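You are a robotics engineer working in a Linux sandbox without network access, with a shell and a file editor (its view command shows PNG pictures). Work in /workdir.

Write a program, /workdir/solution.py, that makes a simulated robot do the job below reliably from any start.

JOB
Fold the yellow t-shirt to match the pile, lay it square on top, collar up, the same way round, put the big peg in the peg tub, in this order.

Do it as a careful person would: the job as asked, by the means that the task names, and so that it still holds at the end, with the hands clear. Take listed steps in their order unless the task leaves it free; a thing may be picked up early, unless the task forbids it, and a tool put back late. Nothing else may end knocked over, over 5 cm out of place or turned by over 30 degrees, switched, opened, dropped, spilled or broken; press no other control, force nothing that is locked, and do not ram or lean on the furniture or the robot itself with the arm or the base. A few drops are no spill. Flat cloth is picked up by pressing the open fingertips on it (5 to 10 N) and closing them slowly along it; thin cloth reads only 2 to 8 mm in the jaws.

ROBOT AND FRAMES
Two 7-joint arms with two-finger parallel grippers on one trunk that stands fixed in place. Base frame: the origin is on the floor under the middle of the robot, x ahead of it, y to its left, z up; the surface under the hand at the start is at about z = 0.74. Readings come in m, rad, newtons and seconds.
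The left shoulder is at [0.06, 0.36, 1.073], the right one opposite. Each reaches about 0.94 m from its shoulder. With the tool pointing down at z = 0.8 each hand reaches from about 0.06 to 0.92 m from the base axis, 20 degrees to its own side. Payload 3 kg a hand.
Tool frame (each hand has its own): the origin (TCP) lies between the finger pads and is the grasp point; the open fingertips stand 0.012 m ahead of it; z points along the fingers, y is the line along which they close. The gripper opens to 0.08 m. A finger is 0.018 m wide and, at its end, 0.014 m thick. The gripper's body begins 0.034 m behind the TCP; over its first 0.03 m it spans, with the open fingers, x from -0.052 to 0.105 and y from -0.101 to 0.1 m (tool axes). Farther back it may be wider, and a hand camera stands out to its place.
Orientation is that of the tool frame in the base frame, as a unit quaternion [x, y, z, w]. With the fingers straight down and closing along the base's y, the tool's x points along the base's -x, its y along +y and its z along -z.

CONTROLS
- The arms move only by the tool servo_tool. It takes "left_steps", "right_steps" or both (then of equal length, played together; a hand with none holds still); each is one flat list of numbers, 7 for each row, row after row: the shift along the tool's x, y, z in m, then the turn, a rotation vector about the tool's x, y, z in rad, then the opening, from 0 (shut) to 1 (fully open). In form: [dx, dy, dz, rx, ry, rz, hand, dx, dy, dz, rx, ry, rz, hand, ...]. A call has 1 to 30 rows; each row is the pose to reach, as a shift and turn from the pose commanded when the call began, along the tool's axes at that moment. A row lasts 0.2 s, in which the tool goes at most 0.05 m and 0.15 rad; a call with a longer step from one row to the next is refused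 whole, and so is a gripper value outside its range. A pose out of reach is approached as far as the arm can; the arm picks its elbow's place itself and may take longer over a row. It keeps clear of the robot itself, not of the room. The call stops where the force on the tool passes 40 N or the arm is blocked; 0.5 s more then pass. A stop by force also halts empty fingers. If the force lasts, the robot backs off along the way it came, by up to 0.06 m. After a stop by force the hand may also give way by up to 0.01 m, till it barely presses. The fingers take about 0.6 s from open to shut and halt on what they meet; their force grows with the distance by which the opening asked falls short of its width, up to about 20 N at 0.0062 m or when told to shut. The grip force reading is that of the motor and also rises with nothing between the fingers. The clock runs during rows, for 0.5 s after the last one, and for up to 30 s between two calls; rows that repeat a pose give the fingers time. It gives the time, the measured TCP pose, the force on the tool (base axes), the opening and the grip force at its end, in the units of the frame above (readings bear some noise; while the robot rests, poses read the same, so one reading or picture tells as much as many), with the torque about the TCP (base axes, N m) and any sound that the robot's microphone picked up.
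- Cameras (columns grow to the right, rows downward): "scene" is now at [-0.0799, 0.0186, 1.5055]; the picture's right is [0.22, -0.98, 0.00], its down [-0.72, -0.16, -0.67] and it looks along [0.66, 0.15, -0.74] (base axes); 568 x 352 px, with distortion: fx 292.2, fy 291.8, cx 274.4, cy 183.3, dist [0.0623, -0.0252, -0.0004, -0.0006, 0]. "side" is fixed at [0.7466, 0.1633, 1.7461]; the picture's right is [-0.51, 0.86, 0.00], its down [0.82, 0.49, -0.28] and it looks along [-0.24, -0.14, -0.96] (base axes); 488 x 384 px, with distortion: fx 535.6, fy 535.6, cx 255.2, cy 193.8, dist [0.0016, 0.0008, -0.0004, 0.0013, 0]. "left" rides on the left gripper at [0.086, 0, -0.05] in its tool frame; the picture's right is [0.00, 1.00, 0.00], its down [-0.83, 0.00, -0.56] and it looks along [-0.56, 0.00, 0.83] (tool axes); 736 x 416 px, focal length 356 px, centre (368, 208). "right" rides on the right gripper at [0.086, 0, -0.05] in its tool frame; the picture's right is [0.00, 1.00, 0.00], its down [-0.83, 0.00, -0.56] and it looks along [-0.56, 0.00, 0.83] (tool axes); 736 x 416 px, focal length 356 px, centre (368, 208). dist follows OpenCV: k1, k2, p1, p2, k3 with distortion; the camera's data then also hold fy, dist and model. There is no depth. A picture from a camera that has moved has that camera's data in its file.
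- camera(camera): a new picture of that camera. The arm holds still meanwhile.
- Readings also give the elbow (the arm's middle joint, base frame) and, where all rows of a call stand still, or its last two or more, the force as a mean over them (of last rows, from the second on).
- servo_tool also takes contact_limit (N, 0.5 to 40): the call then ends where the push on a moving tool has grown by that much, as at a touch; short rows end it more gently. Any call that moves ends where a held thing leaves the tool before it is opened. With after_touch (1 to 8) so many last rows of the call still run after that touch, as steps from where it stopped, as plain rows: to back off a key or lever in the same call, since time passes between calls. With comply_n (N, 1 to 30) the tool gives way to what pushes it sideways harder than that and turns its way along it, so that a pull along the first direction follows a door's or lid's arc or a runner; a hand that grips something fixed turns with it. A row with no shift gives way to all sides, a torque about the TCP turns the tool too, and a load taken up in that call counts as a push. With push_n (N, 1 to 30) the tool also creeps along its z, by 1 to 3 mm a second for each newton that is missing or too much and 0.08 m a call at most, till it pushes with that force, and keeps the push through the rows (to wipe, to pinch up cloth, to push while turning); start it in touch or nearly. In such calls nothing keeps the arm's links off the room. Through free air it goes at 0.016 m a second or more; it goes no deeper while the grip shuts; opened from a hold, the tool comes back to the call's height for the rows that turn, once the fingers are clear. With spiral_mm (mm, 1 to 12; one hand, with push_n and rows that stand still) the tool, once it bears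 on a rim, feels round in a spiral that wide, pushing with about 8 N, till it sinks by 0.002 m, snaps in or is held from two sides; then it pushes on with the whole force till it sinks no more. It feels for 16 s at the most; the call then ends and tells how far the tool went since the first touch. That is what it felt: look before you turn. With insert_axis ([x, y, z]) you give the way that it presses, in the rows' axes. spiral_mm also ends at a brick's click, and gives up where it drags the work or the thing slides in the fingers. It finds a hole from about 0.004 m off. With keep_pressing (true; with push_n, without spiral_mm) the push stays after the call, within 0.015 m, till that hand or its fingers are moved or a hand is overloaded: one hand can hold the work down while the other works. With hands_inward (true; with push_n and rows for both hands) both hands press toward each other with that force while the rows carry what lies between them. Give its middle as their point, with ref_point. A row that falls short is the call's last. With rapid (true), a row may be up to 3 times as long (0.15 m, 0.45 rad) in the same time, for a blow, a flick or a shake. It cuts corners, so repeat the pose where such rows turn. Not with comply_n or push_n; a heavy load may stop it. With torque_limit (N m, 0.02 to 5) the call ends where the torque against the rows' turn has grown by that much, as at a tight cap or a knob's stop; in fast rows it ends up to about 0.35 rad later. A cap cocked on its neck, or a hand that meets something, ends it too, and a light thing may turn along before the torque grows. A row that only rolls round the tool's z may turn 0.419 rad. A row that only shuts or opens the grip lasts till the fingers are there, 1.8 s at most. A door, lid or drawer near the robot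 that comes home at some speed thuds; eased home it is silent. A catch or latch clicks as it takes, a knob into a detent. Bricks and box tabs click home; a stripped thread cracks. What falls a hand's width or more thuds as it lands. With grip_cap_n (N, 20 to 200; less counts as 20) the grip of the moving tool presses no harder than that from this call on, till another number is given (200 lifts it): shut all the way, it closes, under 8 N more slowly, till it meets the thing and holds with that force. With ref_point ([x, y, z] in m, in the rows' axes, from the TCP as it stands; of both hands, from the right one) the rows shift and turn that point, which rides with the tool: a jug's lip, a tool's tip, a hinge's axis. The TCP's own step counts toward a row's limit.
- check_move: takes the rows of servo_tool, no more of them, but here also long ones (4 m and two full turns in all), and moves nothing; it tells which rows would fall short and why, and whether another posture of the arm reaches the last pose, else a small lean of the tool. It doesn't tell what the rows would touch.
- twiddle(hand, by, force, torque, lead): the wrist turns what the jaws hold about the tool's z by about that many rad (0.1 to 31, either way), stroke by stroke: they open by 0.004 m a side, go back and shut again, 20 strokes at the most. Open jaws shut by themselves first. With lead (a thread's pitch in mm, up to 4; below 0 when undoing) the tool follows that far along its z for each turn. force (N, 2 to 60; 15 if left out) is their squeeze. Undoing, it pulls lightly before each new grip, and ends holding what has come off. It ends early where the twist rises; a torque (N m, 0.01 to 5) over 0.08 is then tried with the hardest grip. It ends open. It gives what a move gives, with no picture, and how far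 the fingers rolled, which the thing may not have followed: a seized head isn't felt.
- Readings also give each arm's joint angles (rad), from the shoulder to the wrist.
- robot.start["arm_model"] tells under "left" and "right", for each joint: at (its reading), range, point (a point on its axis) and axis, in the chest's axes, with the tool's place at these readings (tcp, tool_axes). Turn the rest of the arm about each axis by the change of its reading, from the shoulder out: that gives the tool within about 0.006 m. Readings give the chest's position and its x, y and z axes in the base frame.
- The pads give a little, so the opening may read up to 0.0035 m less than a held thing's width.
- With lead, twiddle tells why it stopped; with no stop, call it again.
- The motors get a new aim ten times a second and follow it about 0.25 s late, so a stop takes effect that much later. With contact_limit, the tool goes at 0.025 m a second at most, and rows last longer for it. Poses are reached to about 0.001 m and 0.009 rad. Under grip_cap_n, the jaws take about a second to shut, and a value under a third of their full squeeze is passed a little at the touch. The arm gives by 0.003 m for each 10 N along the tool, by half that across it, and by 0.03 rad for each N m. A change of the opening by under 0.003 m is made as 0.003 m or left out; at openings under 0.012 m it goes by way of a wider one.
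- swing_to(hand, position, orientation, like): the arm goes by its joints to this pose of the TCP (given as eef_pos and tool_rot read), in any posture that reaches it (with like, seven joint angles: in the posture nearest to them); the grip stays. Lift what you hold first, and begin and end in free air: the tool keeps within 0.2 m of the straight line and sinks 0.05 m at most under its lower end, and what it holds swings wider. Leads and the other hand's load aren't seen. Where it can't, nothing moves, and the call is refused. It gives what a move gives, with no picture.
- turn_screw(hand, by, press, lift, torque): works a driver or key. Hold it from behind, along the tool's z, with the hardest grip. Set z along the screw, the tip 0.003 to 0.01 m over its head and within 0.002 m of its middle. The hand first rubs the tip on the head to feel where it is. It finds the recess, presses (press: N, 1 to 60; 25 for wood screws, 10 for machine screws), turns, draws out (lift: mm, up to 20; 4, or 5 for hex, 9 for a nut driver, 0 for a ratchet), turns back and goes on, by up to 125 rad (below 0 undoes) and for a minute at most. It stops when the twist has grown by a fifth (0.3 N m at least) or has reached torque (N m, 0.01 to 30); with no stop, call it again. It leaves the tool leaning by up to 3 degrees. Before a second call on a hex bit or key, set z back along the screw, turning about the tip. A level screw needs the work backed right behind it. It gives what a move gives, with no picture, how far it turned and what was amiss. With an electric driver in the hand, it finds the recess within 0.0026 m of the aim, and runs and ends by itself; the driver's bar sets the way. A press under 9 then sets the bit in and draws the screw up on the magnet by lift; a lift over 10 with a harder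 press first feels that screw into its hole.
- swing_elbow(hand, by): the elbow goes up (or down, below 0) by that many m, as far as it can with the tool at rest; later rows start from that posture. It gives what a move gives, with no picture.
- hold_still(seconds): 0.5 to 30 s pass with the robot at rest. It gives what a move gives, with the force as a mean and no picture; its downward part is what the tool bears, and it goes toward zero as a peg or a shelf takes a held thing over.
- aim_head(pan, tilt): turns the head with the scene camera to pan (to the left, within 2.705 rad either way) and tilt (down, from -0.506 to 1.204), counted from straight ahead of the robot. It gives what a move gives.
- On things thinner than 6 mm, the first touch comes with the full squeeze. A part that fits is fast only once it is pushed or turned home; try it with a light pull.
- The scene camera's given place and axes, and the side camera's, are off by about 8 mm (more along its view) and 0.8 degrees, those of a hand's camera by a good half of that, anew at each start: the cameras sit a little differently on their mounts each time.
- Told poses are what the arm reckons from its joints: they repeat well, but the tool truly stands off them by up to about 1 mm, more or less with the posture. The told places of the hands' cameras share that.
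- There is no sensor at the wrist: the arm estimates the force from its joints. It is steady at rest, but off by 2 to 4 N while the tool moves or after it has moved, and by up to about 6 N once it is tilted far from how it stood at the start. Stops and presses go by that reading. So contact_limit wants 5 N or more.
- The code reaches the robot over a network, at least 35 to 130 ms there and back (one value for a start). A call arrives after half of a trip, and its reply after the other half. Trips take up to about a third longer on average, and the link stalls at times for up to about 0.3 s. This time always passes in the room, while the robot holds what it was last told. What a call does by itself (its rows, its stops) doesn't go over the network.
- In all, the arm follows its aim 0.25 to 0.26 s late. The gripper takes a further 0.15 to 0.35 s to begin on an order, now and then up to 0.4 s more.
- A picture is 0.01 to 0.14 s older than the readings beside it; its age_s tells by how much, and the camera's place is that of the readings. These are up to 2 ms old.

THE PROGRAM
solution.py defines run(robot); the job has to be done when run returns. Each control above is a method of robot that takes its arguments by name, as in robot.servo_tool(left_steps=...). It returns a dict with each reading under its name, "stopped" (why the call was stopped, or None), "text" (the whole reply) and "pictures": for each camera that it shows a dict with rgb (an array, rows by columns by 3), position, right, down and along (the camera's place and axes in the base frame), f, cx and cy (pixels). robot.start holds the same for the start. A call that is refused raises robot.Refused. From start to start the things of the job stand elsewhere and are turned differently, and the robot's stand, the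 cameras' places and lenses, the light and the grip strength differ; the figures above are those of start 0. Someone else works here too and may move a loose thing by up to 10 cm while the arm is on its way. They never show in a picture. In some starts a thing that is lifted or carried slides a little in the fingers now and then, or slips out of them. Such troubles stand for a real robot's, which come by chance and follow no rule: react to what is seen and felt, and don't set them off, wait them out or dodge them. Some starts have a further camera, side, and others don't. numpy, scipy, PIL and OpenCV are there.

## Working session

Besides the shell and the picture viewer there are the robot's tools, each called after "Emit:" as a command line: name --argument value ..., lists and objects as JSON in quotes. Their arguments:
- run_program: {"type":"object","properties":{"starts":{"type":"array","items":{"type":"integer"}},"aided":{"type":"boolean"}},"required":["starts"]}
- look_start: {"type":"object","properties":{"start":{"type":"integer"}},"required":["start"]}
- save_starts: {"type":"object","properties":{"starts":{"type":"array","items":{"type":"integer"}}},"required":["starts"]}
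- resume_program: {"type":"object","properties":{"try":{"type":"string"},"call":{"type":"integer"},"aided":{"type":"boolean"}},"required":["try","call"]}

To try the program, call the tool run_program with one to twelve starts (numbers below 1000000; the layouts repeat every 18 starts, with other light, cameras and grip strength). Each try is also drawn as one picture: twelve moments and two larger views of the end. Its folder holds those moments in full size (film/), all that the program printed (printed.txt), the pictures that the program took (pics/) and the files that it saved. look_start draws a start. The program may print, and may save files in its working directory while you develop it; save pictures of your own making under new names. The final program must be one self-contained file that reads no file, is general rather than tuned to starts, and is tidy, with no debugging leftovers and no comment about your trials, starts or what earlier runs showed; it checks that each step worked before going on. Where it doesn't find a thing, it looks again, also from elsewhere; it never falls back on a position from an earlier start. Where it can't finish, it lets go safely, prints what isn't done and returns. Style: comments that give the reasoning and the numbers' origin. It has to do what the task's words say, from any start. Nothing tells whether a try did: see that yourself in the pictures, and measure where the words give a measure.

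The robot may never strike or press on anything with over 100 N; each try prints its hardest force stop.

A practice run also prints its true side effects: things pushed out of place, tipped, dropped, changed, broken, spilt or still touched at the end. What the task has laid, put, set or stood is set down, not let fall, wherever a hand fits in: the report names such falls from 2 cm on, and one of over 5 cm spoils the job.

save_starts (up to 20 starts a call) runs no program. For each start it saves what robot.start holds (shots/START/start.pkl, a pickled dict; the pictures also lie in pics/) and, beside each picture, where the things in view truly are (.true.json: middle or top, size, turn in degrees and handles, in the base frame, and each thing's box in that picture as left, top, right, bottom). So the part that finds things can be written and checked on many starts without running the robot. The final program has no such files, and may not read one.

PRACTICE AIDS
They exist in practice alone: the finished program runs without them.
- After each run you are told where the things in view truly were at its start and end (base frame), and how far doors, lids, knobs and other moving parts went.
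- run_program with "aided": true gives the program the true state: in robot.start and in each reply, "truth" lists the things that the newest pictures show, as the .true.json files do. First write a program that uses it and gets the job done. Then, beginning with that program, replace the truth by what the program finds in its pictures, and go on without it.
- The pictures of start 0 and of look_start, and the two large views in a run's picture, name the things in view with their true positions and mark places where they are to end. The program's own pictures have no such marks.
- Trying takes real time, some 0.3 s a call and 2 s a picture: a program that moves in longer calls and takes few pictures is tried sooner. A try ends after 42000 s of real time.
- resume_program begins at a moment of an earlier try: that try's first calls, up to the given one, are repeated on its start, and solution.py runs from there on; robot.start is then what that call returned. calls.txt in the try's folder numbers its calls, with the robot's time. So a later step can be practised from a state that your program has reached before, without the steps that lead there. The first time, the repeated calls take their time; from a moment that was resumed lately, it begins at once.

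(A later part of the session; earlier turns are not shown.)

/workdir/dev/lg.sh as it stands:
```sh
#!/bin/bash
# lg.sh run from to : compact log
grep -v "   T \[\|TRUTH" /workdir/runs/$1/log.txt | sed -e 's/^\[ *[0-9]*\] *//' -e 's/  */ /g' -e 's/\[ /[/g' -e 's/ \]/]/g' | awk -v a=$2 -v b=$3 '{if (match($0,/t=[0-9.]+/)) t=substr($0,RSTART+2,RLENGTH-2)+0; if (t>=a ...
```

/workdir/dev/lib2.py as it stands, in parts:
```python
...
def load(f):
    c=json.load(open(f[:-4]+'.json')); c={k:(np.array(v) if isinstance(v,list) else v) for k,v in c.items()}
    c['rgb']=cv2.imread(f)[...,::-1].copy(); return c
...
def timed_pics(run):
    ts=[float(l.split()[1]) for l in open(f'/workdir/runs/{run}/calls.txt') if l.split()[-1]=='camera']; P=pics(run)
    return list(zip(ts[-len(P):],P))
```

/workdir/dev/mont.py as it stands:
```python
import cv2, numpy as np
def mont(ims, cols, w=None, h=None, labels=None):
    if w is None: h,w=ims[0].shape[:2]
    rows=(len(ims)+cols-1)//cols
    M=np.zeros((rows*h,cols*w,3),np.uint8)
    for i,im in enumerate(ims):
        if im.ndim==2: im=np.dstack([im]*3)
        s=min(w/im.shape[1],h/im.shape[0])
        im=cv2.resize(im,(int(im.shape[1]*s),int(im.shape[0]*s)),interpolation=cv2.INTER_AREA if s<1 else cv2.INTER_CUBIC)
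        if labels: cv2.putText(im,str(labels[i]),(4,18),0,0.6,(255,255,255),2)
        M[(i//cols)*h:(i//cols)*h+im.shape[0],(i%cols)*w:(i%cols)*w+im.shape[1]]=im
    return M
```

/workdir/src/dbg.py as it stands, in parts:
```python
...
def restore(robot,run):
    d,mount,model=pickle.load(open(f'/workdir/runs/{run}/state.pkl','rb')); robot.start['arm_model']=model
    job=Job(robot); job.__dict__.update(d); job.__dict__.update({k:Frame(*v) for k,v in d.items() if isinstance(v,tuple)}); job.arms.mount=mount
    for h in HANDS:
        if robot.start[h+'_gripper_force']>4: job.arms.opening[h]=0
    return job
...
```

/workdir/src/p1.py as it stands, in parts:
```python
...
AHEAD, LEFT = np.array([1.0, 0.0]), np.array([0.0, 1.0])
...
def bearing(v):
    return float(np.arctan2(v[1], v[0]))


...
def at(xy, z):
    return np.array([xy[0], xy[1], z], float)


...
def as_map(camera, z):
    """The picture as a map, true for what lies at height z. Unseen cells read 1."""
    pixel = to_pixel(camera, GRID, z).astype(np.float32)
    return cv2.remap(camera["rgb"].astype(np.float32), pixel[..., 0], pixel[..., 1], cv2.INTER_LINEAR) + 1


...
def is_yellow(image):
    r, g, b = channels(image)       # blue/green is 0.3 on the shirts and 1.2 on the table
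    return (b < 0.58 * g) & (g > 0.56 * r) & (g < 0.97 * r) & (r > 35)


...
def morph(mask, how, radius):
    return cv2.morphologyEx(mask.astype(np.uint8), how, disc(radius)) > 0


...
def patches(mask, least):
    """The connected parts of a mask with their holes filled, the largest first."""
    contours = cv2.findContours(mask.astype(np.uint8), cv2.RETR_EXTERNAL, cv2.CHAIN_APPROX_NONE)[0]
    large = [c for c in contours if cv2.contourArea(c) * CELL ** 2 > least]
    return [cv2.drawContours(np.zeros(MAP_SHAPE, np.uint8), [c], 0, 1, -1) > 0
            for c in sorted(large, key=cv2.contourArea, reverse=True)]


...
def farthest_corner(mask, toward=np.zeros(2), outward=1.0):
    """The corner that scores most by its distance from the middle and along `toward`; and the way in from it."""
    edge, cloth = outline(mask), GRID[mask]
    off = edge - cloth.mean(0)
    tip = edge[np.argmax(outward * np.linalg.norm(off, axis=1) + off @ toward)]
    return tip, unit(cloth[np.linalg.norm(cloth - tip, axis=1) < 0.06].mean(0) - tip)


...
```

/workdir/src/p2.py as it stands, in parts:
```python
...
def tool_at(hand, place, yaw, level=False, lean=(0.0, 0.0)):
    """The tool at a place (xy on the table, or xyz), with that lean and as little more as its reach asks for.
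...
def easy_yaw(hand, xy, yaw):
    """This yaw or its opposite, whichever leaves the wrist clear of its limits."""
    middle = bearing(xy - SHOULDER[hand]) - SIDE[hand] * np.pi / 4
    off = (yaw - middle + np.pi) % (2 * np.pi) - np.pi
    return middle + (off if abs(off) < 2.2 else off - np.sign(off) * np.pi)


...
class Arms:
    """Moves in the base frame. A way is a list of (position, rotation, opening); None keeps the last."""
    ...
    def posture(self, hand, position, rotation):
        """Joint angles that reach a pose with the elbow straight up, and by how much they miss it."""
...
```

View /workdir/pics/a.jpg

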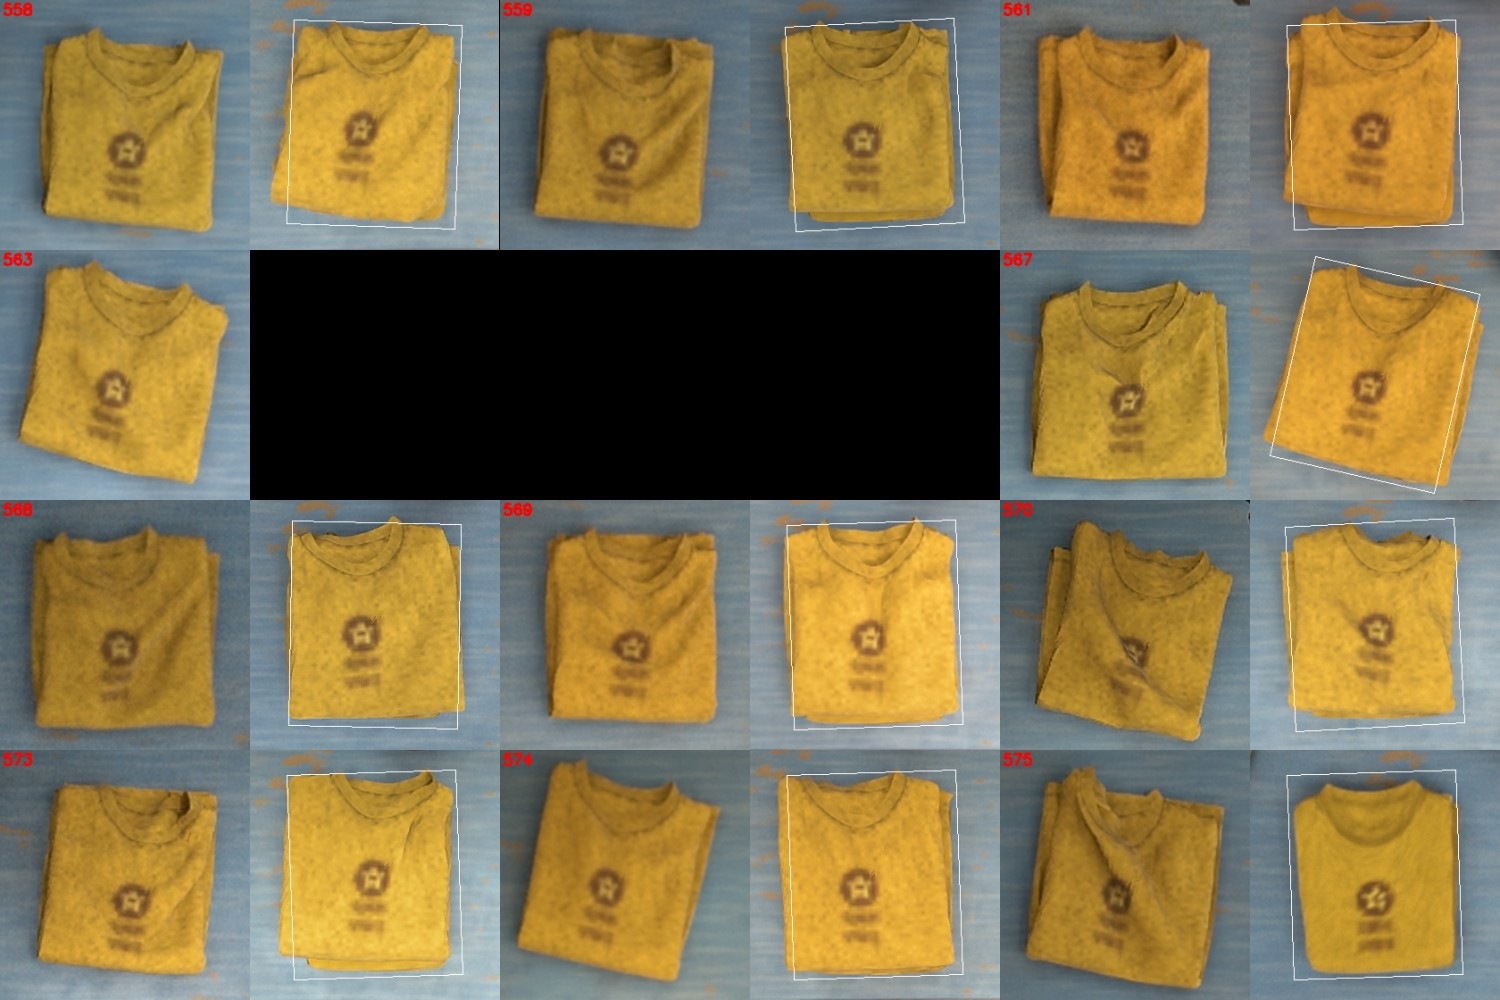

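```bash
cd /workdir; dev/lg.sh 029_start558 205 300 250; grep TRUTH runs/029_start558/log.txt | tail -8 | cut -c1-400
```

```text
move t=205.1 l [0.54 0.22 1.27] F[-1 1 0] o79.8 g0 q[0.2 0.2 -0. 0.1]| r [0.42 -0.449 1.05] F[1 -1 0] o79.8 g0 q[-0.2 -0.5 -0. -0.]| 
CHECKPOINT step t=205.1
widths [0.1850 0.1817 0.1828] collar -0.4400 -0.0070 0.0029 yaw -4.0069
swing t=208.9 l [0.383 0.229 0.88] F[-2 -1 0] o79.8 g0 q[0.4 -0.2 -0. 0.5]| r [0.421 -0.449 1.05] F[0 0 0] o79.8 g0 q[-0.2 -0.5 -0. -0.]| 
swing t=212.2 l [0.383 0.229 0.88] F[-1 0 0] o79.8 g0 q[0.4 -0.2 -0. 0.5]| r [0.374 -0.03 0.88] F[1 0 0] o79.8 g0 q[0.7 0.1 0.1 -0.]| 
move t=214.8 l [0.382 0.17 0.784] F[-1 0 0] o47.9 g0 q[0.1 0.3 0.5 0.8]| r [0.375 0.029 0.785] F[1 -2 -2] o48.1 g0 q[0.8 0.4 0.1 -0.1]| 
move t=216.8 l [0.383 0.17 0.761] F[-2 2 1] o31.7 g0 q[0.1 0.4 0.5 0.7]| r [0.375 0.03 0.76] F[0 -1 1] o31.7 g0 q[0.8 0.5 0.1 -0.1]| 
move t=218.4 l [0.385 0.17 0.757] F[0 1 10] o12.6 g2 q[0. 0.4 0.5 0.7]| r [0.376 0.031 0.756] F[1 -3 7] o10.3 g2 q[0.8 0.5 0.1 -0.1]| 
move t=225.6 l [0.385 0.17 0.757] F[-4 1 16] o12.8 g0 q[0. 0.4 0.5 0.7]| r [0.375 0.031 0.756] F[1 -1 6] o13.2 g0 q[0.8 0.5 0.1 -0.1]| 
move t=228.0 l [0.385 0.17 0.757] F[1 0 10] o2.1 g22 q[0. 0.4 0.5 0.7]| r [0.376 0.031 0.756] F[0 -1 6] o2.1 g22 q[0.8 0.5 0.1 -0.1]| 
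move t=229.1 l [0.385 0.17 0.765] F[-2 0 -2] o2.1 g23 q[0.1 0.4 0.5 0.7]| r [0.376 0.031 0.765] F[0 -1 0] o2.1 g22 q[0.8 0.5 0.1 -0.1]| 
N across -0.0531 -0.4566 -0.0891 0.0030 0.1399
move t=234.7 l [0.699 0.15 0.771] F[-3 0 0] o2.1 g22 q[-0. 0.8 0.3 -0.1]| r [0.69 0.005 0.771] F[0 -1 0] o2.1 g22 q[0.4 1. 0.1 -0.2]| 
move t=240.9 l [0.699 0.15 0.771] F[-2 0 0] o24.1 g0 q[-0. 0.8 0.3 -0.1]| r [0.69 0.005 0.771] F[1 -1 0] o24.1 g0 q[0.4 1. 0.1 -0.2]| 
move t=243.3 l [0.774 0.145 0.81] F[0 -1 -2] o24.1 g0 q[0. 1. 0.3 -0.1]| r [0.765 0.002 0.809] F[-2 0 0] o24.1 g0 q[0.3 1.1 0.3 -0.1]| 
move t=245.0 l [0.774 0.145 0.901] F[-2 2 -1] o80.0 g0 q[0. 0.8 0.3 -0.]| r [0.765 0.001 0.9] F[0 -1 -1] o80.0 g0 q[0.3 1. 0.3 -0.]| 
swing t=248.4 l [0.774 0.145 0.9] F[0 1 -1] o80.0 g0 q[0. 0.8 0.3 -0.]| r [0.419 -0.451 1.05] F[0 -1 0] o80.0 g0 q[-0.2 -0.5 -0. -0.]| 
swing t=251.4 l [0.54 0.22 1.27] F[0 1 -2] o80.0 g0 q[0.1 0.2 0.1 0.1]| r [0.42 -0.45 1.05] F[-1 -1 0] o80.0 g0 q[-0.2 -0.5 -0. -0.]| 
CHECKPOINT step t=251.4
N pack [0.6310 0.0828] -3.7314 0.2128 0.1952 0.9175
swing t=254.6 l [0.42 0.45 1.05] F[0 0 0] o80.0 g0 q[-0.2 -0.5 -0. -0.]| r [0.42 -0.45 1.05] F[-1 -1 1] o80.0 g0 q[-0.2 -0.5 -0. -0.]| 
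swing t=256.6 l [0.42 0.45 1.05] F[0 1 1] o80.0 g0 q[-0.2 -0.5 -0. -0.]| r [0.448 -0.273 1.2] F[1 -1 -1] o80.0 g0 q[0.2 -0.2 0. 0.1]| 
pile [0.4070 -0.2719] -2.3859 0.2177 0.1827 0.7750 print [-0.0230 0.0048] 0.0005
swing t=259.5 l [0.708 0.208 0.88] F[-3 0 0] o80.0 g0 q[0.2 0.6 -0. 0.3]| r [0.448 -0.273 1.2] F[1 0 -1] o80.0 g0 q[0.2 -0.2 0. 0.1]| 
swing t=262.0 l [0.707 0.208 0.88] F[-1 1 0] o80.0 g0 q[0.2 0.6 -0. 0.3]| r [0.697 -0.051 0.88] F[0 -1 -1] o80.0 g0 q[0.4 0.7 0. -0.]| 
move t=264.0 l [0.707 0.155 0.785] F[-2 0 -2] o56.1 g0 q[0.2 0.8 0.1 0.2]| r [0.698 0. 0.785] F[0 -1 0] o56.1 g0 q[0.5 1. 0. -0.]| 
move t=265.6 l [0.707 0.155 0.761] F[-1 0 -1] o39.9 g0 q[0.2 0.8 0.1 0.2]| r [0.696 0.001 0.762] F[0 -1 2] o40.1 g0 q[0.5 1. 0. -0.]| 
move t=267.6 l [0.707 0.156 0.759] F[-6 0 13] o17.6 g6 q[0.2 0.8 0.1 0.2]| r [0.696 0.003 0.76] F[-4 0 14] o16.2 g4 q[0.5 1. 0. -0.]| 
move t=271.0 l [0.708 0.155 0.759] F[-4 0 12] o12.6 g2 q[0.2 0.8 0.1 0.2]| r [0.697 0.002 0.76] F[1 3 12] o11.1 g1 q[0.5 1. 0. -0.]| 
move t=273.5 l [0.708 0.155 0.759] F[-5 0 12] o5.9 g23 q[0.2 0.8 0.1 0.2]| r [0.697 0.002 0.76] F[-2 2 13] o4.2 g20 q[0.5 1. 0. -0.]| 
move t=274.5 l [0.708 0.156 0.764] F[0 -1 -1] o5.9 g22 q[0.2 0.8 0.1 0.2]| r [0.696 0.002 0.763] F[1 0 0] o4.2 g19 q[0.5 1. 0. -0.]| 
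move t=277.1 l [0.638 0.16 1.01] F[-1 0 -1] o5.9 g22 q[0.1 0.2 0.2 0.2]| r [0.627 0.004 1.008] F[0 0 -2] o4.0 g19 q[0.3 0.4 0.2 0.1]| 
move t=282.5 l [0.308 -0.189 1.01] F[-2 1 -2] o5.5 g21 q[0.5 0.3 0.5 0.5]| r [0.302 -0.345 1.009] F[0 -1 -3] o4.0 g19 q[0. -0.5 -0.1 0.1]| 
move t=286.2 l [0.486 -0.196 0.807] F[-2 1 2] o5.3 g20 q[0.7 0.8 0.2 -0.1]| r [0.481 -0.352 0.806] F[0 -1 0] o4.0 g18 q[0.1 0.2 -0.1 0.7]| 
move t=287.8 l [0.486 -0.196 0.806] F[0 1 0] o24.4 g0 q[0.7 0.8 0.2 -0.1]| r [0.48 -0.352 0.806] F[0 -1 0] o23.9 g0 q[0.1 0.2 -0.1 0.7]| 
move t=289.2 l [0.498 -0.197 0.852] F[-1 1 0] o24.4 g0 q[0.7 0.7 0.2 -0.]| r [0.492 -0.353 0.852] F[0 -1 -1] o23.9 g0 q[0.1 0.1 -0.1 0.5]| 
move t=290.7 l [0.498 -0.196 0.899] F[-1 1 -1] o80.0 g0 q[0.7 0.6 0.2 -0.]| r [0.492 -0.353 0.899] F[0 -1 0] o80.0 g0 q[0.1 -0. -0.2 0.4]| 
swing t=293.4 l [0.42 0.45 1.05] F[0 1 -1] o80.0 g0 q[-0.2 -0.5 -0. -0.]| r [0.491 -0.353 0.899] F[0 -2 0] o80.0 g0 q[0.1 -0. -0.2 0.4]| 
swing t=296.9 l [0.42 0.45 1.05] F[0 1 -1] o80.0 g0 q[-0.2 -0.5 -0. -0.]| r [0.447 -0.272 1.149] F[1 0 -2] o80.0 g0 q[0.1 -0.2 0. 0.1]| 
swing t=299.5 l [0.42 0.45 1.05] F[0 1 -1] o80.0 g0 q[-0.2 -0.5 -0. -0.]| r [0.62 -0.24 1.22] F[-1 -1 0] o80.0 g0 q[0.1 0.4 0.1 0.1]| 
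peg [0.6950 -0.0900] 11.3099 tub [0.6498 -0.2573]
[1651] TRUTH [[[.719 .114 .751] [.721 .024 .756] [.607 .054 .751] [.63 .117 .754]] [.721 .075 .747] .27 .778 'C' [[.727 .179 .742] [.535 .179 .763] [.522 -.003 .758] [.716 -.019 .742]]]
[1656] TRUTH [[[.719 .114 .751] [.721 .024 .756] [.607 .054 .751] [.63 .117 .754]] [.721 .075 .747] .27 .778 'C' [[.727 .179 .742] [.535 .179 .763] [.522 -.003 .758] [.716 -.019 .742]]]
[1833] TRUTH [[[.643 .13 .99] [.68 .197 .742] [.67 .045 .892] [.633 .121 .921]] [.641 .08 1.007] .12 1.025 'C' [[.68 .044 .893] [.691 .196 .742] [.565 .176 .859] [.625 -.006 1.014]]]
[1949] TRUTH [[[.489 -.225 .783] [.424 -.168 .758] [.387 -.306 .789] [.41 -.228 .8]] [.516 -.272 .783] .28 .835 'C' [[.516 -.19 .802] [.325 -.156 .809] [.32 -.343 .785] [.504 -.356 .8]]]
[1951] TRUTH [[[.489 -.225 .783] [.424 -.168 .758] [.387 -.306 .789] [.41 -.228 .8]] [.516 -.272 .783] .28 .835 'C' [[.516 -.19 .802] [.325 -.156 .809] [.32 -.343 .785] [.504 -.356 .8]]]
[1955] TRUTH [[[.489 -.225 .783] [.424 -.168 .758] [.387 -.306 .789] [.41 -.228 .8]] [.516 -.272 .783] .28 .835 'C' [[.516 -.19 .802] [.325 -.156 .809] [.32 -.343 .785] [.504 -.356 .8]]]
[1967] TRUTH [[[.489 -.225 .783] [.424 -.168 .758] [.387 -.306 .789] [.41 -.228 .8]] [.516 -.272 .783] .28 .835 'C' [[.516 -.19 .802] [.325 -.156 .809] [.32 -.343 .785] [.504 -.356 .8]]]
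[1976] TRUTH [[[.489 -.225 .783] [.424 -.168 .758] [.387 -.306 .789] [.41 -.228 .8]] [.516 -.272 .783] .28 .835 'C' [[.516 -.19 .802] [.325 -.156 .809] [.32 -.343 .785] [.504 -.356 .8]]]
```

```bash
cd /workdir; python3 - <<'E'
import json
j=json.load(open('shots/0/pics/000_side.true.json'))
j=j['things'] if isinstance(j,dict) else j
for t in j:
    if 'shirt' in t['name']: print(t)
E
for s in 559 561 567 568 569 570 573 574; do echo $s; grep TRUTH runs/029_start$s/log.txt | tail -1 | cut -c14-300; done; cat runs/029_start559/printed.txt | head -20
```

```text
{'name': 'yellow t-shirt', 'centre': [0.519, 0.344, 0.762], 'corners': [[0.624, 0.38, 0.75], [0.458, 0.457, 0.745], [0.41, 0.321, 0.755], [0.527, 0.249, 0.757]], 'top_z': 0.805, 'own_corners': [[0.47, 0.318, 0.743], [0.523, 0.35, 0.742], [0.555, 0.283, 0.741], [0.47, 0.456, 0.742]], 'lies_open': 0.22, 'neck': [0.563, 0.381, 0.742], 'box': [354, 235, 474, 354]}
{'name': 'folded yellow t-shirt', 'centre': [0.41, -0.269, 0.771], 'size': [0.189, 0.229, 0.021], 'yaw': -92.0, 'tilt': 0, 'foot_top_z': [0.761, 0.782], 'box': [97, 31, 220, 145]}
{'name': 'folded yellow t-shirt', 'centre': [0.409, -0.28, 0.75], 'size': [0.189, 0.229, 0.021], 'yaw': -95.0, 'tilt': 0, 'foot_top_z': [0.738, 0.762], 'box': [140, 72, 220, 145]}
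559
[[[.57 -.262 .792] [.572 -.342 .803] [.464 -.326 .792] [.485 -.244 .79]] [.564 -.291 .789] .27 .813 'C' [[.571 -.384 .789] [.559 -.198 .799] [.365 -.205 .798] [.372 -.391 .795]]]
561
[[[.477 -.294 .792] [.468 -.362 .795] [.369 -.374 .792] [.365 -.282 .79]] [.477 -.343 .791] .26 .818 'C' [[.472 -.24 .779] [.286 -.237 .795] [.267 -.404 .807] [.463 -.427 .797]]]
567
[[[.505 -.14 .794] [.476 -.242 .792] [.401 -.186 .791] [.406 -.114 .798]] [.508 -.187 .783] .31 .815 'C' [[.518 -.095 .804] [.33 -.035 .789] [.279 -.243 .792] [.46 -.287 .783]]]
568
[[[.505 -.104 .794] [.505 -.21 .791] [.417 -.175 .787] [.385 -.1 .79]] [.515 -.126 .783] .29 .815 'C' [[.5 -.25 .793] [.511 -.06 .796] [.309 -.063 .797] [.316 -.253 .807]]]
569
[[[.504 -.374 .791] [.512 -.448 .794] [.388 -.472 .798] [.411 -.374 .798]] [.51 -.404 .789] .27 .816 'C' [[.51 -.491 .784] [.5 -.313 .806] [.305 -.318 .794] [.316 -.504 .798]]]
570
[[[.455 -.191 .795] [.458 -.265 .798] [.351 -.307 .8] [.417 -.236 .786]] [.464 -.262 .785] .27 .831 'C' [[.474 -.159 .786] [.272 -.147 .785] [.273 -.324 .813] [.456 -.342 .787]]]
573
[[[.461 -.29 .791] [.469 -.354 .793] [.374 -.363 .791] [.384 -.284 .789]] [.474 -.331 .786] .26 .821 'C' [[.467 -.408 .788] [.478 -.227 .796] [.279 -.216 .791] [.279 -.405 .802]]]
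574
[[[.442 -.3 .794] [.453 -.367 .791] [.346 -.361 .794] [.33 -.273 .79]] [.456 -.308 .783] .27 .819 'C' [[.442 -.421 .796] [.455 -.231 .8] [.248 -.241 .794] [.258 -.42 .789]]]
```

```bash
cd /workdir; dev/lg.sh 029_start566 186 226 300 | cut -c1-330 | sed -e 's/| r .*| /| /' ; cat dev/steps.py; python3 dev/steps.py 029_start566
```

```text
swing t=187.5 l [0.54 0.219 1.27] F[0 0 -2] o79.6 g0 q[0.2 0.2 0. 0.1]| 
CHECKPOINT step t=187.5
hem score 0.0045
swing t=191.1 l [0.334 0.436 0.88] F[-1 -1 2] o79.6 g0 q[-0.2 -0.3 -0. -0.4]| 
move t=192.8 l [0.334 0.436 0.785] F[-2 -1 0] o34.0 g0 q[-0.2 0.1 -0. -0.7]| 
move t=194.4 l [0.334 0.436 0.76] F[-1 -1 0] o22.8 g0 q[-0.2 0.2 -0.1 -0.8]| 
move t=195.6 l [0.336 0.436 0.756] F[-2 -1 5] o3.6 g8 q[-0.2 0.3 -0.1 -0.8]| stopped in row 3 (left hand): the force on the tool passed its limit at 51 N (the readings
SETBACK a move was stopped: stopped in row 3 (left hand): the force on the tool passed its limit at 51 N (the readings are from after the stop); the commanded pose is now the measured one
move t=198.0 l [0.336 0.436 0.757] F[-1 0 0] o34.8 g0 q[-0.2 0.3 -0.1 -0.8]| 
move t=199.4 l [0.335 0.436 0.9] F[0 0 -2] o34.8 g0 q[-0.2 -0.4 0. -0.4]| 
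swing t=202.9 l [0.54 0.219 1.27] F[0 -1 0] o34.8 g0 q[0.2 0.2 0. 0.1]| 
move t=205.1 l [0.54 0.22 1.27] F[0 -2 0] o80.0 g0 q[0.2 0.2 0. 0.1]| 
CHECKPOINT step t=205.1
hem score 0.0045
swing t=208.8 l [0.342 0.443 0.88] F[1 0 1] o80.0 g0 q[-0.2 -0.3 -0. -0.5]| 
move t=210.3 l [0.342 0.443 0.784] F[1 0 -1] o40.0 g0 q[-0.2 0.1 -0. -0.8]| 
move t=211.9 l [0.341 0.443 0.76] F[0 -1 0] o24.0 g0 q[-0.2 0.2 -0.1 -0.9]| 
move t=214.0 l [0.342 0.442 0.757] F[1 0 2] o3.2 g24 q[-0.2 0.3 -0.1 -0.9]| stopped in row 5 (left hand): the force on the tool passed its limit at 50 N (the readings
SETBACK a move was stopped: stopped in row 5 (left hand): the force on the tool passed its limit at 50 N (the readings are from after the stop); the commanded pose is now the measured one
move t=216.0 l [0.343 0.442 0.756] F[0 -2 5] o35.2 g0 q[-0.2 0.3 -0.1 -0.9]| 
move t=217.4 l [0.343 0.442 0.898] F[0 0 0] o35.2 g0 q[-0.2 -0.3 -0. -0.4]| 
swing t=220.9 l [0.54 0.219 1.27] F[0 0 -1] o35.2 g0 q[0.2 0.2 0. 0.1]| 
move t=223.1 l [0.54 0.22 1.27] F[0 -2 0] o79.6 g0 q[0.2 0.2 0. 0.1]| 
CHECKPOINT step t=223.1
hem score 0.0045
exec(open('/workdir/dev/lib2.py').read())
# the shirt at every checkpoint
d=sys.argv[1]; ims=[]; TP=timed_pics(d)
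for l in open(f'/workdir/runs/{d}/log.txt'):
    if 'CHECKPOINT' in l:
        t=float(l.split('t=')[1]); f=min(TP,key=lambda f:abs(f[0]-t))[1]
        im=hi(load(f),0.26,0.9,-0.14,0.56,0.0025).copy(); cv2.putText(im,'%.0f'%t,(5,20),0,0.6,(255,0,0),2); ims.append(im)
save('a',mont(ims,4,280,256))
```

View /workdir/pics/a.jpg

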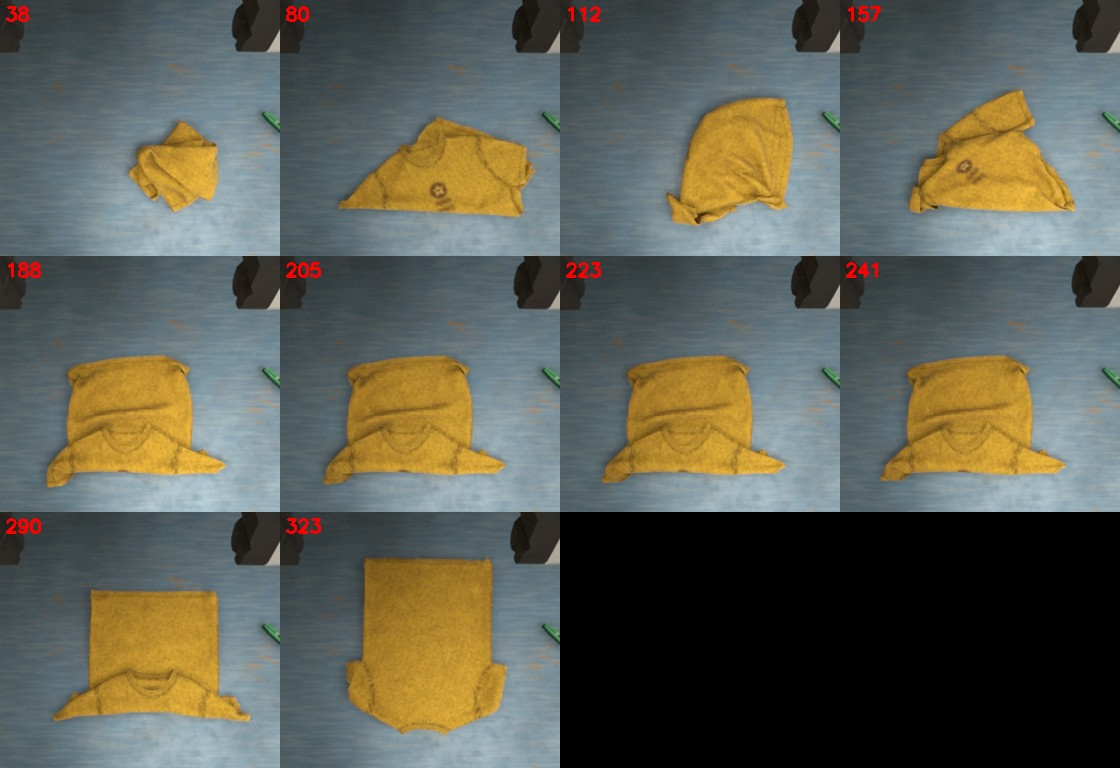

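```bash
cd /workdir; cat > dev/t1.py <<'E'
exec(open('/workdir/dev/lib2.py').read())
S=pickle.load(open('/workdir/shots/8/start.pkl','rb'))
class R: start=S
A=Arms(R)
print(np.round(S['arm_model']['left']['range'],2))
d='029_start566'; TP=timed_pics(d)
for t in (188,205,223,241):
    c=load(min(TP,key=lambda f:abs(f[0]-t))[1])
    im=as_map(c,0.745); cl=patches(morph(is_yellow(im),cv2.MORPH_OPEN,0.004),0.01)[0]
    tip,inw=farthest_corner(cl,0.15*LEFT); spot=tip+0.006*inw
    yaw=easy_yaw('left',spot,bearing(inw)); r=tool_at('left',spot,yaw,True)
    print(t,spot.round(3),round(yaw,2),r.as_matrix().round(2).tolist(),A.posture('left',at(spot,0.753),r)[0].round(2))
E
python3 dev/t1.py
```

```text
[[-2.86  2.86]
 [-1.73  1.73]
 [-2.86  2.86]
 [ 0.1   3.04]
 [-2.86  2.86]
 [-0.58  3.12]
 [-3.65  2.08]]
188 [0.332 0.438] -0.76 [[-0.68, 0.69, -0.23], [0.65, 0.72, 0.22], [0.32, -0.0, -0.95]] [-0.31  0.27  0.    2.82 -0.94  0.36 -0.13]
205 [0.338 0.445] -0.87 [[-0.61, 0.77, -0.21], [0.72, 0.64, 0.25], [0.32, 0.0, -0.95]] [-0.33  0.27  0.    2.81 -1.04  0.36 -0.17]
223 [0.342 0.449] -0.93 [[-0.57, 0.8, -0.19], [0.76, 0.6, 0.26], [0.32, -0.0, -0.95]] [-0.34  0.28  0.    2.79 -1.09  0.36 -0.19]
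241 [0.347 0.451] -0.99 [[-0.55, 0.83, -0.1], [0.84, 0.55, -0.03], [0.03, -0.11, -0.99]] [-0.31  0.28  0.    2.9   0.    0.08 -1.3 ]
```

```bash
cd /workdir; dev/lg.sh 029_start563 252 272 330 | head -14;  dev/lg.sh 029_start575 219 240 330 | head -14
```

```text
swing t=252.0 l [0.54 0.22 1.271] F[2 0 -2] o80.0 g0 q[0.3 0.2 -0. 0.1]| r [0.42 -0.45 1.05] F[0 2 0] o79.8 g0 q[-0.2 -0.5 -0. -0.]| 
CHECKPOINT step t=252.0
N pack [0.6471 0.1064] -11.3099 0.2208 0.2059 0.9137
swing t=255.0 l [0.42 0.45 1.05] F[2 0 0] o80.0 g0 q[-0.2 -0.5 -0. -0.]| r [0.42 -0.45 1.05] F[-1 2 0] o79.8 g0 q[-0.2 -0.5 -0. -0.]| 
swing t=258.5 l [0.42 0.45 1.05] F[1 0 -1] o80.0 g0 q[-0.2 -0.5 -0. -0.]| r [0.557 -0.199 1.2] F[-2 2 -1] o79.8 g0 q[0.3 0.2 0. 0.1]| 
pile [0.6394 0.0952] -12.6804 0.2052 0.2037 0.7750 print [-0.0227 0.0181] 0.0006
swing t=261.4 l [0.736 0.22 0.88] F[1 2 0] o80.0 g0 q[0.2 0.7 -0. 0.3]| r [0.557 -0.199 1.2] F[-1 3 0] o79.8 g0 q[0.3 0.2 0. 0.1]| 
swing t=263.8 l [0.736 0.22 0.881] F[1 1 0] o80.0 g0 q[0.2 0.7 -0. 0.3]| r [0.703 -0.037 0.88] F[-1 0 2] o79.8 g0 q[0.5 0.7 0. -0.]| 
move t=265.4 l [0.736 0.173 0.785] F[1 1 0] o40.0 g0 q[0.2 0.9 0. 0.3]| r [0.704 0.011 0.786] F[0 1 0] o39.8 g0 q[0.5 1. 0. -0.]| 
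move t=266.9 l [0.736 0.173 0.761] F[0 1 4] o40.0 g0 q[0.2 0.9 0. 0.3]| r [0.703 0.011 0.761] F[-1 1 3] o39.9 g0 q[0.5 1. 0. -0.]| 
move t=269.0 l [0.737 0.172 0.76] F[-3 1 15] o8.8 g9 q[0.2 0.9 0. 0.3]| r [0.703 0.011 0.759] F[-2 0 13] o4.4 g21 q[0.5 1. 0. -0.]| 
swing t=219.7 l [0.539 0.22 1.27] F[1 1 -2] o80.1 g0 q[0.2 0.2 0.1 0.1]| r [0.42 -0.45 1.05] F[0 2 0] o79.8 g0 q[-0.2 -0.5 -0. -0.]| 
CHECKPOINT step t=219.7
N pack [0.6611 0.1280] -7.5946 0.2285 0.2046 0.8888
swing t=222.8 l [0.42 0.45 1.05] F[0 0 0] o80.1 g0 q[-0.2 -0.5 -0. -0.]| r [0.42 -0.45 1.05] F[1 0 0] o79.8 g0 q[-0.2 -0.5 -0. -0.]| 
swing t=226.4 l [0.42 0.45 1.05] F[0 2 -1] o80.1 g0 q[-0.2 -0.5 -0. -0.]| r [0.557 -0.156 1.198] F[0 0 3] o79.8 g0 q[0.3 0.2 0. 0.1]| 
pile [0.6510 0.1148] -9.9262 0.2092 0.1980 0.7740 print [-0.0228 0.0184] 0.0004
swing t=229.4 l [0.744 0.248 0.88] F[0 1 1] o80.1 g0 q[0.1 0.7 0. 0.2]| r [0.557 -0.157 1.199] F[1 0 1] o79.8 g0 q[0.3 0.2 0. 0.1]| 
swing t=232.8 l [0.744 0.248 0.88] F[0 1 1] o80.1 g0 q[0.1 0.7 0. 0.2]| r [0.722 -0.011 0.88] F[1 0 2] o79.8 g0 q[0.5 0.8 0. -0.]| 
move t=234.5 l [0.744 0.2 0.785] F[0 1 2] o40.0 g0 q[0.1 0.9 0.1 0.2]| r [0.722 0.036 0.785] F[1 1 1] o39.8 g0 q[0.5 1.1 0. -0.]| 
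move t=236.1 l [0.744 0.2 0.761] F[-1 2 3] o40.0 g0 q[0.1 0.9 0.1 0.2]| r [0.722 0.037 0.761] F[2 2 5] o39.8 g0 q[0.5 1.2 0. -0.]| 
move t=238.1 l [0.745 0.199 0.759] F[-2 1 13] o8.8 g16 q[0.1 0.9 0.1 0.2]| r [0.724 0.038 0.759] F[0 0 13] o7.5 g14 q[0.5 1.2 0. -0.]| 
move t=239.0 l [0.745 0.199 0.765] F[0 0 -1] o7.8 g18 q[0.1 0.9 0.1 0.2]| r [0.725 0.038 0.764] F[2 1 2] o6.2 g19 q[0.5 1.2 0. -0.]| 
```

```bash
cd /workdir; cat > dev/t2.py <<'E'
import re,glob,sys,numpy as np
for d in sorted(glob.glob(f'/workdir/runs/{sys.argv[1]}_start*')):
    L=open(d+'/log.txt').read().split('\n')
    i=[k for k,l in enumerate(L) if 'N pack' in l]
    if not i: continue
    i=i[0]
    T=[l for l in L[:i] if 'TRUTH' in l][-1]
    nums=lambda s: np.array([float(x) for x in re.findall(r'-?\d*\.\d+|-?\d+',s)])
    t=nums(T.split('TRUTH')[1]); own=t[:12].reshape(4,3); C=t[17:29].reshape(4,3)
    j=next((k for k in range(i,len(L)) if 'TRUTH' in L[k] and nums(L[k].split('TRUTH')[1])[16]>0.95),None)
    if j is None: continue
    air=nums(L[j].split('TRUTH')[1])[:12].reshape(4,3)
    m=[l for l in L[i:j] if ' move t' in l][-2]
    H=re.findall(r'[lr] \[([^\]]*)\] F\[[^\]]*\] o([\d.]+)',m)
    print(d[-3:],'pinch',[(nums(p)[:2].tolist(),o) for p,o in H],'hem',own[:2,:2].tolist(),'neck',t[12:14],'air z',air[:,2], 'far corners',[c[:2].tolist() for c in C if c[0]>0.64])
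E
python3 dev/t2.py 029; diff <(sed -n '/def fold_side/,/def fold_further/p' runs/027_start5*7/solution.py | head -60) <(sed -n '/def fold_side/,/def fold_further/p' src/p3.py) | head -40; ls runs | cut -d_ -f1 | uniq -c | tail -8
```

```text
558 pinch [([0.708, 0.156], '5.9'), ([0.696, 0.002], '4.2')] hem [[0.719, 0.114], [0.721, 0.024]] neck [0.721 0.075] air z [0.99  0.742 0.892 0.921] far corners [[0.727, 0.179], [0.716, -0.019]]
559 pinch [([0.716, 0.143], '5.1'), ([0.7, -0.001], '5.7')] hem [[0.726, 0.091], [0.715, 0.027]] neck [0.711 0.076] air z [1.017 1.032 0.924 0.936] far corners [[0.736, 0.163], [0.72, -0.024]]
561 pinch [([0.709, 0.165], '6.2'), ([0.709, 0.018], '6.2')] hem [[0.724, 0.128], [0.722, 0.066]] neck [0.723 0.085] air z [1.022 1.027 0.926 0.926] far corners [[0.727, 0.188], [0.726, 0.004]]
563 pinch [([0.736, 0.172], '7.4'), ([0.703, 0.011], '4.2')] hem [[0.749, 0.127], [0.724, 0.04]] neck [0.74  0.092] air z [0.989 1.016 0.917 0.936] far corners [[0.76, 0.186], [0.719, -0.009]]
567 pinch [([0.71, 0.195], '4.9'), ([0.709, 0.018], '5.3')] hem [[0.719, 0.151], [0.712, 0.041]] neck [0.728 0.103] air z [1.018 1.015 0.927 0.915] far corners [[0.72, 0.203], [0.714, -0.006]]
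568 pinch [([0.714, 0.187], '5.3'), ([0.713, 0.023], '4.6')] hem [[0.73, 0.148], [0.717, 0.045]] neck [0.728 0.13 ] air z [1.005 1.012 0.92  0.891] far corners [[0.736, 0.201], [0.716, 0.002]]
569 pinch [([0.706, 0.162], '4.5'), ([0.706, 0.015], '5.0')] hem [[0.719, 0.115], [0.716, 0.039]] neck [0.714 0.084] air z [1.012 1.017 0.9   0.924] far corners [[0.726, -0.006], [0.722, 0.181]]
570 pinch [([0.751, 0.176], '7.9'), ([0.718, 0.016], '5.2')] hem [[0.75, 0.143], [0.736, 0.071]] neck [0.752 0.079] air z [1.011 1.016 0.91  0.974] far corners [[0.776, 0.168], [0.723, -0.003]]
573 pinch [([0.714, 0.162], '4.4'), ([0.702, 0.013], '4.8')] hem [[0.718, 0.112], [0.721, 0.045]] neck [0.714 0.068] air z [1.007 1.017 0.919 0.929] far corners [[0.727, 0.173], [0.725, -0.005]]
574 pinch [([0.745, 0.152], '6.3'), ([0.71, 0.007], '5.5')] hem [[0.739, 0.099], [0.733, 0.037]] neck [0.745 0.091] air z [1.007 1.022 0.916 0.909] far corners [[0.761, 0.168], [0.719, -0.016]]
575 pinch [([0.745, 0.199], '7.8'), ([0.725, 0.038], '6.2')] hem [[0.761, 0.164], [0.741, 0.062]] neck [0.743 0.145] air z [1.008 1.018 0.919 0.922] far corners [[0.767, 0.216], [0.737, 0.02]]
24c24
<                 first = 1.3
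---
>                 hinge, radius, first = hinge + 0.01 * out, radius - 0.01, 1.3
      1 022
     12 023
      1 024
      1 025
      1 026
      1 027
      1 028
     12 029
```

```bash
cd /workdir; cat > dev/t3.py <<'E'
import re,glob,sys,numpy as np
nums=lambda s: np.array([float(x) for x in re.findall(r'-?\d*\.\d+|-?\d+',s)])
rows=[]
for b in sys.argv[1:]:
  for d in sorted(glob.glob(f'/workdir/runs/{b}_start*')):
    L=open(d+'/log.txt').read().split('\n')
    W=[k for k,l in enumerate(L) if '] widths' in l]
    if not W or not any('flat?' in l for l in L[:W[0]]): continue
    f=nums([l for l in L[:W[0]] if 'flat?' in l][-1].split('flat?')[1]); p=nums([l for l in L if '] pile' in l][0].split('pile')[1])
    w=nums(L[W[0]].split('widths')[1]); w2=nums(L[W[-1]].split('widths')[1])
    half=p[4]/2+.004; yaw=np.radians(p[2]); edge=p[1]+p[4]/2*np.cos(yaw)+p[3]/2*abs(np.sin(yaw))
    a=np.radians(f[2])-np.arctan2(f[5],-f[4]); goal=min(np.clip(edge+.17,.09,.12),.51-f[0]/2); y=f[1]-.3*np.sin(a); slide=max(y-goal,.03)
    hem=w[0]+(w[0]-w[1])*.18-half-f[3]/2
    rows.append((slide,d[-12:],'goal %.3f edge %.3f pilex %.2f'%(goal,edge,p[0]),'over' if goal-.207<edge+.03 else '    ','hem %+.3f collar %+.3f dyaw %+.1f'%(hem,w[4],w[6]-np.degrees(a)),'| left: %+.3f %+.3f %+.3f'%tuple(w2[:3]-2*half-np.clip(w[4],-.007,.007)),'collar %+.3f'%(w2[4]-(w2[2]/2-half))))
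for r in sorted(rows,key=lambda r:(r[3],r[1][:3],r[0])): print('%.3f'%r[0],*r[1:])
E
python3 dev/t3.py 023 029
```

```text
0.093 023_start541 goal 0.090 edge -0.202 pilex 0.46      hem +0.017 collar -0.009 dyaw -2.3 | left: -0.003 +0.001 +0.007 collar -0.001
0.101 023_start540 goal 0.090 edge -0.174 pilex 0.41      hem +0.009 collar -0.003 dyaw -1.6 | left: +0.002 -0.001 +0.002 collar +0.004
0.104 023_start542 goal 0.090 edge -0.237 pilex 0.46      hem +0.012 collar +0.005 dyaw -1.6 | left: -0.000 +0.002 +0.007 collar +0.005
0.107 023_start543 goal 0.090 edge -0.242 pilex 0.36      hem +0.013 collar -0.009 dyaw -1.9 | left: +0.000 -0.001 +0.002 collar -0.004
0.110 023_start555 goal 0.090 edge -0.226 pilex 0.37      hem +0.013 collar +0.003 dyaw -0.3 | left: +0.005 +0.003 +0.005 collar +0.001
0.110 023_start551 goal 0.090 edge -0.310 pilex 0.40      hem +0.008 collar +0.011 dyaw +0.2 | left: +0.010 +0.003 -0.000 collar +0.008
0.096 029_start569 goal 0.090 edge -0.310 pilex 0.40      hem +0.007 collar -0.003 dyaw -2.5 | left: -0.001 -0.001 +0.001 collar +0.006
0.099 029_start574 goal 0.090 edge -0.238 pilex 0.35      hem +0.004 collar -0.007 dyaw -2.3 | left: -0.005 -0.002 -0.003 collar +0.004
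0.106 029_start573 goal 0.090 edge -0.226 pilex 0.37      hem +0.007 collar -0.013 dyaw -0.8 | left: +0.001 +0.002 -0.000 collar -0.007
0.106 029_start558 goal 0.090 edge -0.177 pilex 0.41      hem +0.015 collar -0.013 dyaw -3.2 | left: +0.001 -0.002 -0.001 collar -0.003
0.109 029_start570 goal 0.090 edge -0.149 pilex 0.37      hem -0.001 collar -0.015 dyaw -1.7 | left: +0.000 -0.004 -0.007 collar -0.004
0.111 029_start561 goal 0.090 edge -0.242 pilex 0.36      hem -0.005 collar -0.007 dyaw -1.0 | left: +0.004 -0.008 -0.011 collar +0.008
0.113 029_start559 goal 0.090 edge -0.204 pilex 0.46      hem +0.010 collar -0.007 dyaw -3.2 | left: +0.003 -0.003 -0.000 collar +0.003
0.096 023_start549 goal 0.115 edge -0.055 pilex 0.40 over hem +0.013 collar -0.019 dyaw -3.1 | left: -0.009 -0.012 -0.013 collar -0.003
0.106 023_start550 goal 0.108 edge -0.062 pilex 0.41 over hem +0.005 collar -0.007 dyaw -2.1 | left: -0.008 -0.011 -0.023 collar +0.010
0.108 023_start545 goal 0.090 edge -0.106 pilex 0.52 over hem +0.020 collar -0.021 dyaw -2.9 | left: -0.004 -0.002 -0.002 collar -0.014
0.108 023_start546 goal 0.090 edge -0.126 pilex 0.46 over hem +0.006 collar -0.007 dyaw -0.8 | left: +0.003 -0.002 -0.009 collar +0.001
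0.109 023_start554 goal 0.090 edge -0.139 pilex 0.37 over hem +0.004 collar +0.005 dyaw +0.2 | left: -0.003 -0.015 -0.023 collar +0.014
0.120 023_start557 goal 0.097 edge -0.064 pilex 0.52 over hem +0.007 collar -0.001 dyaw -1.5 | left: +0.070 +0.067 +0.088 collar -0.045
0.092 029_start563 goal 0.090 edge -0.106 pilex 0.52 over hem +0.017 collar +0.005 dyaw -1.3 | left: +0.004 +0.001 -0.002 collar +0.004
0.097 029_start567 goal 0.114 edge -0.056 pilex 0.40 over hem +0.009 collar +0.007 dyaw -0.7 | left: +0.006 +0.002 -0.001 collar +0.006
0.099 029_start575 goal 0.106 edge -0.064 pilex 0.52 over hem +0.010 collar +0.015 dyaw +0.2 | left: -0.005 -0.009 -0.018 collar +0.017
0.108 029_start568 goal 0.106 edge -0.064 pilex 0.41 over hem +0.012 collar +0.005 dyaw -0.0 | left: +0.002 -0.008 -0.019 collar +0.016
```

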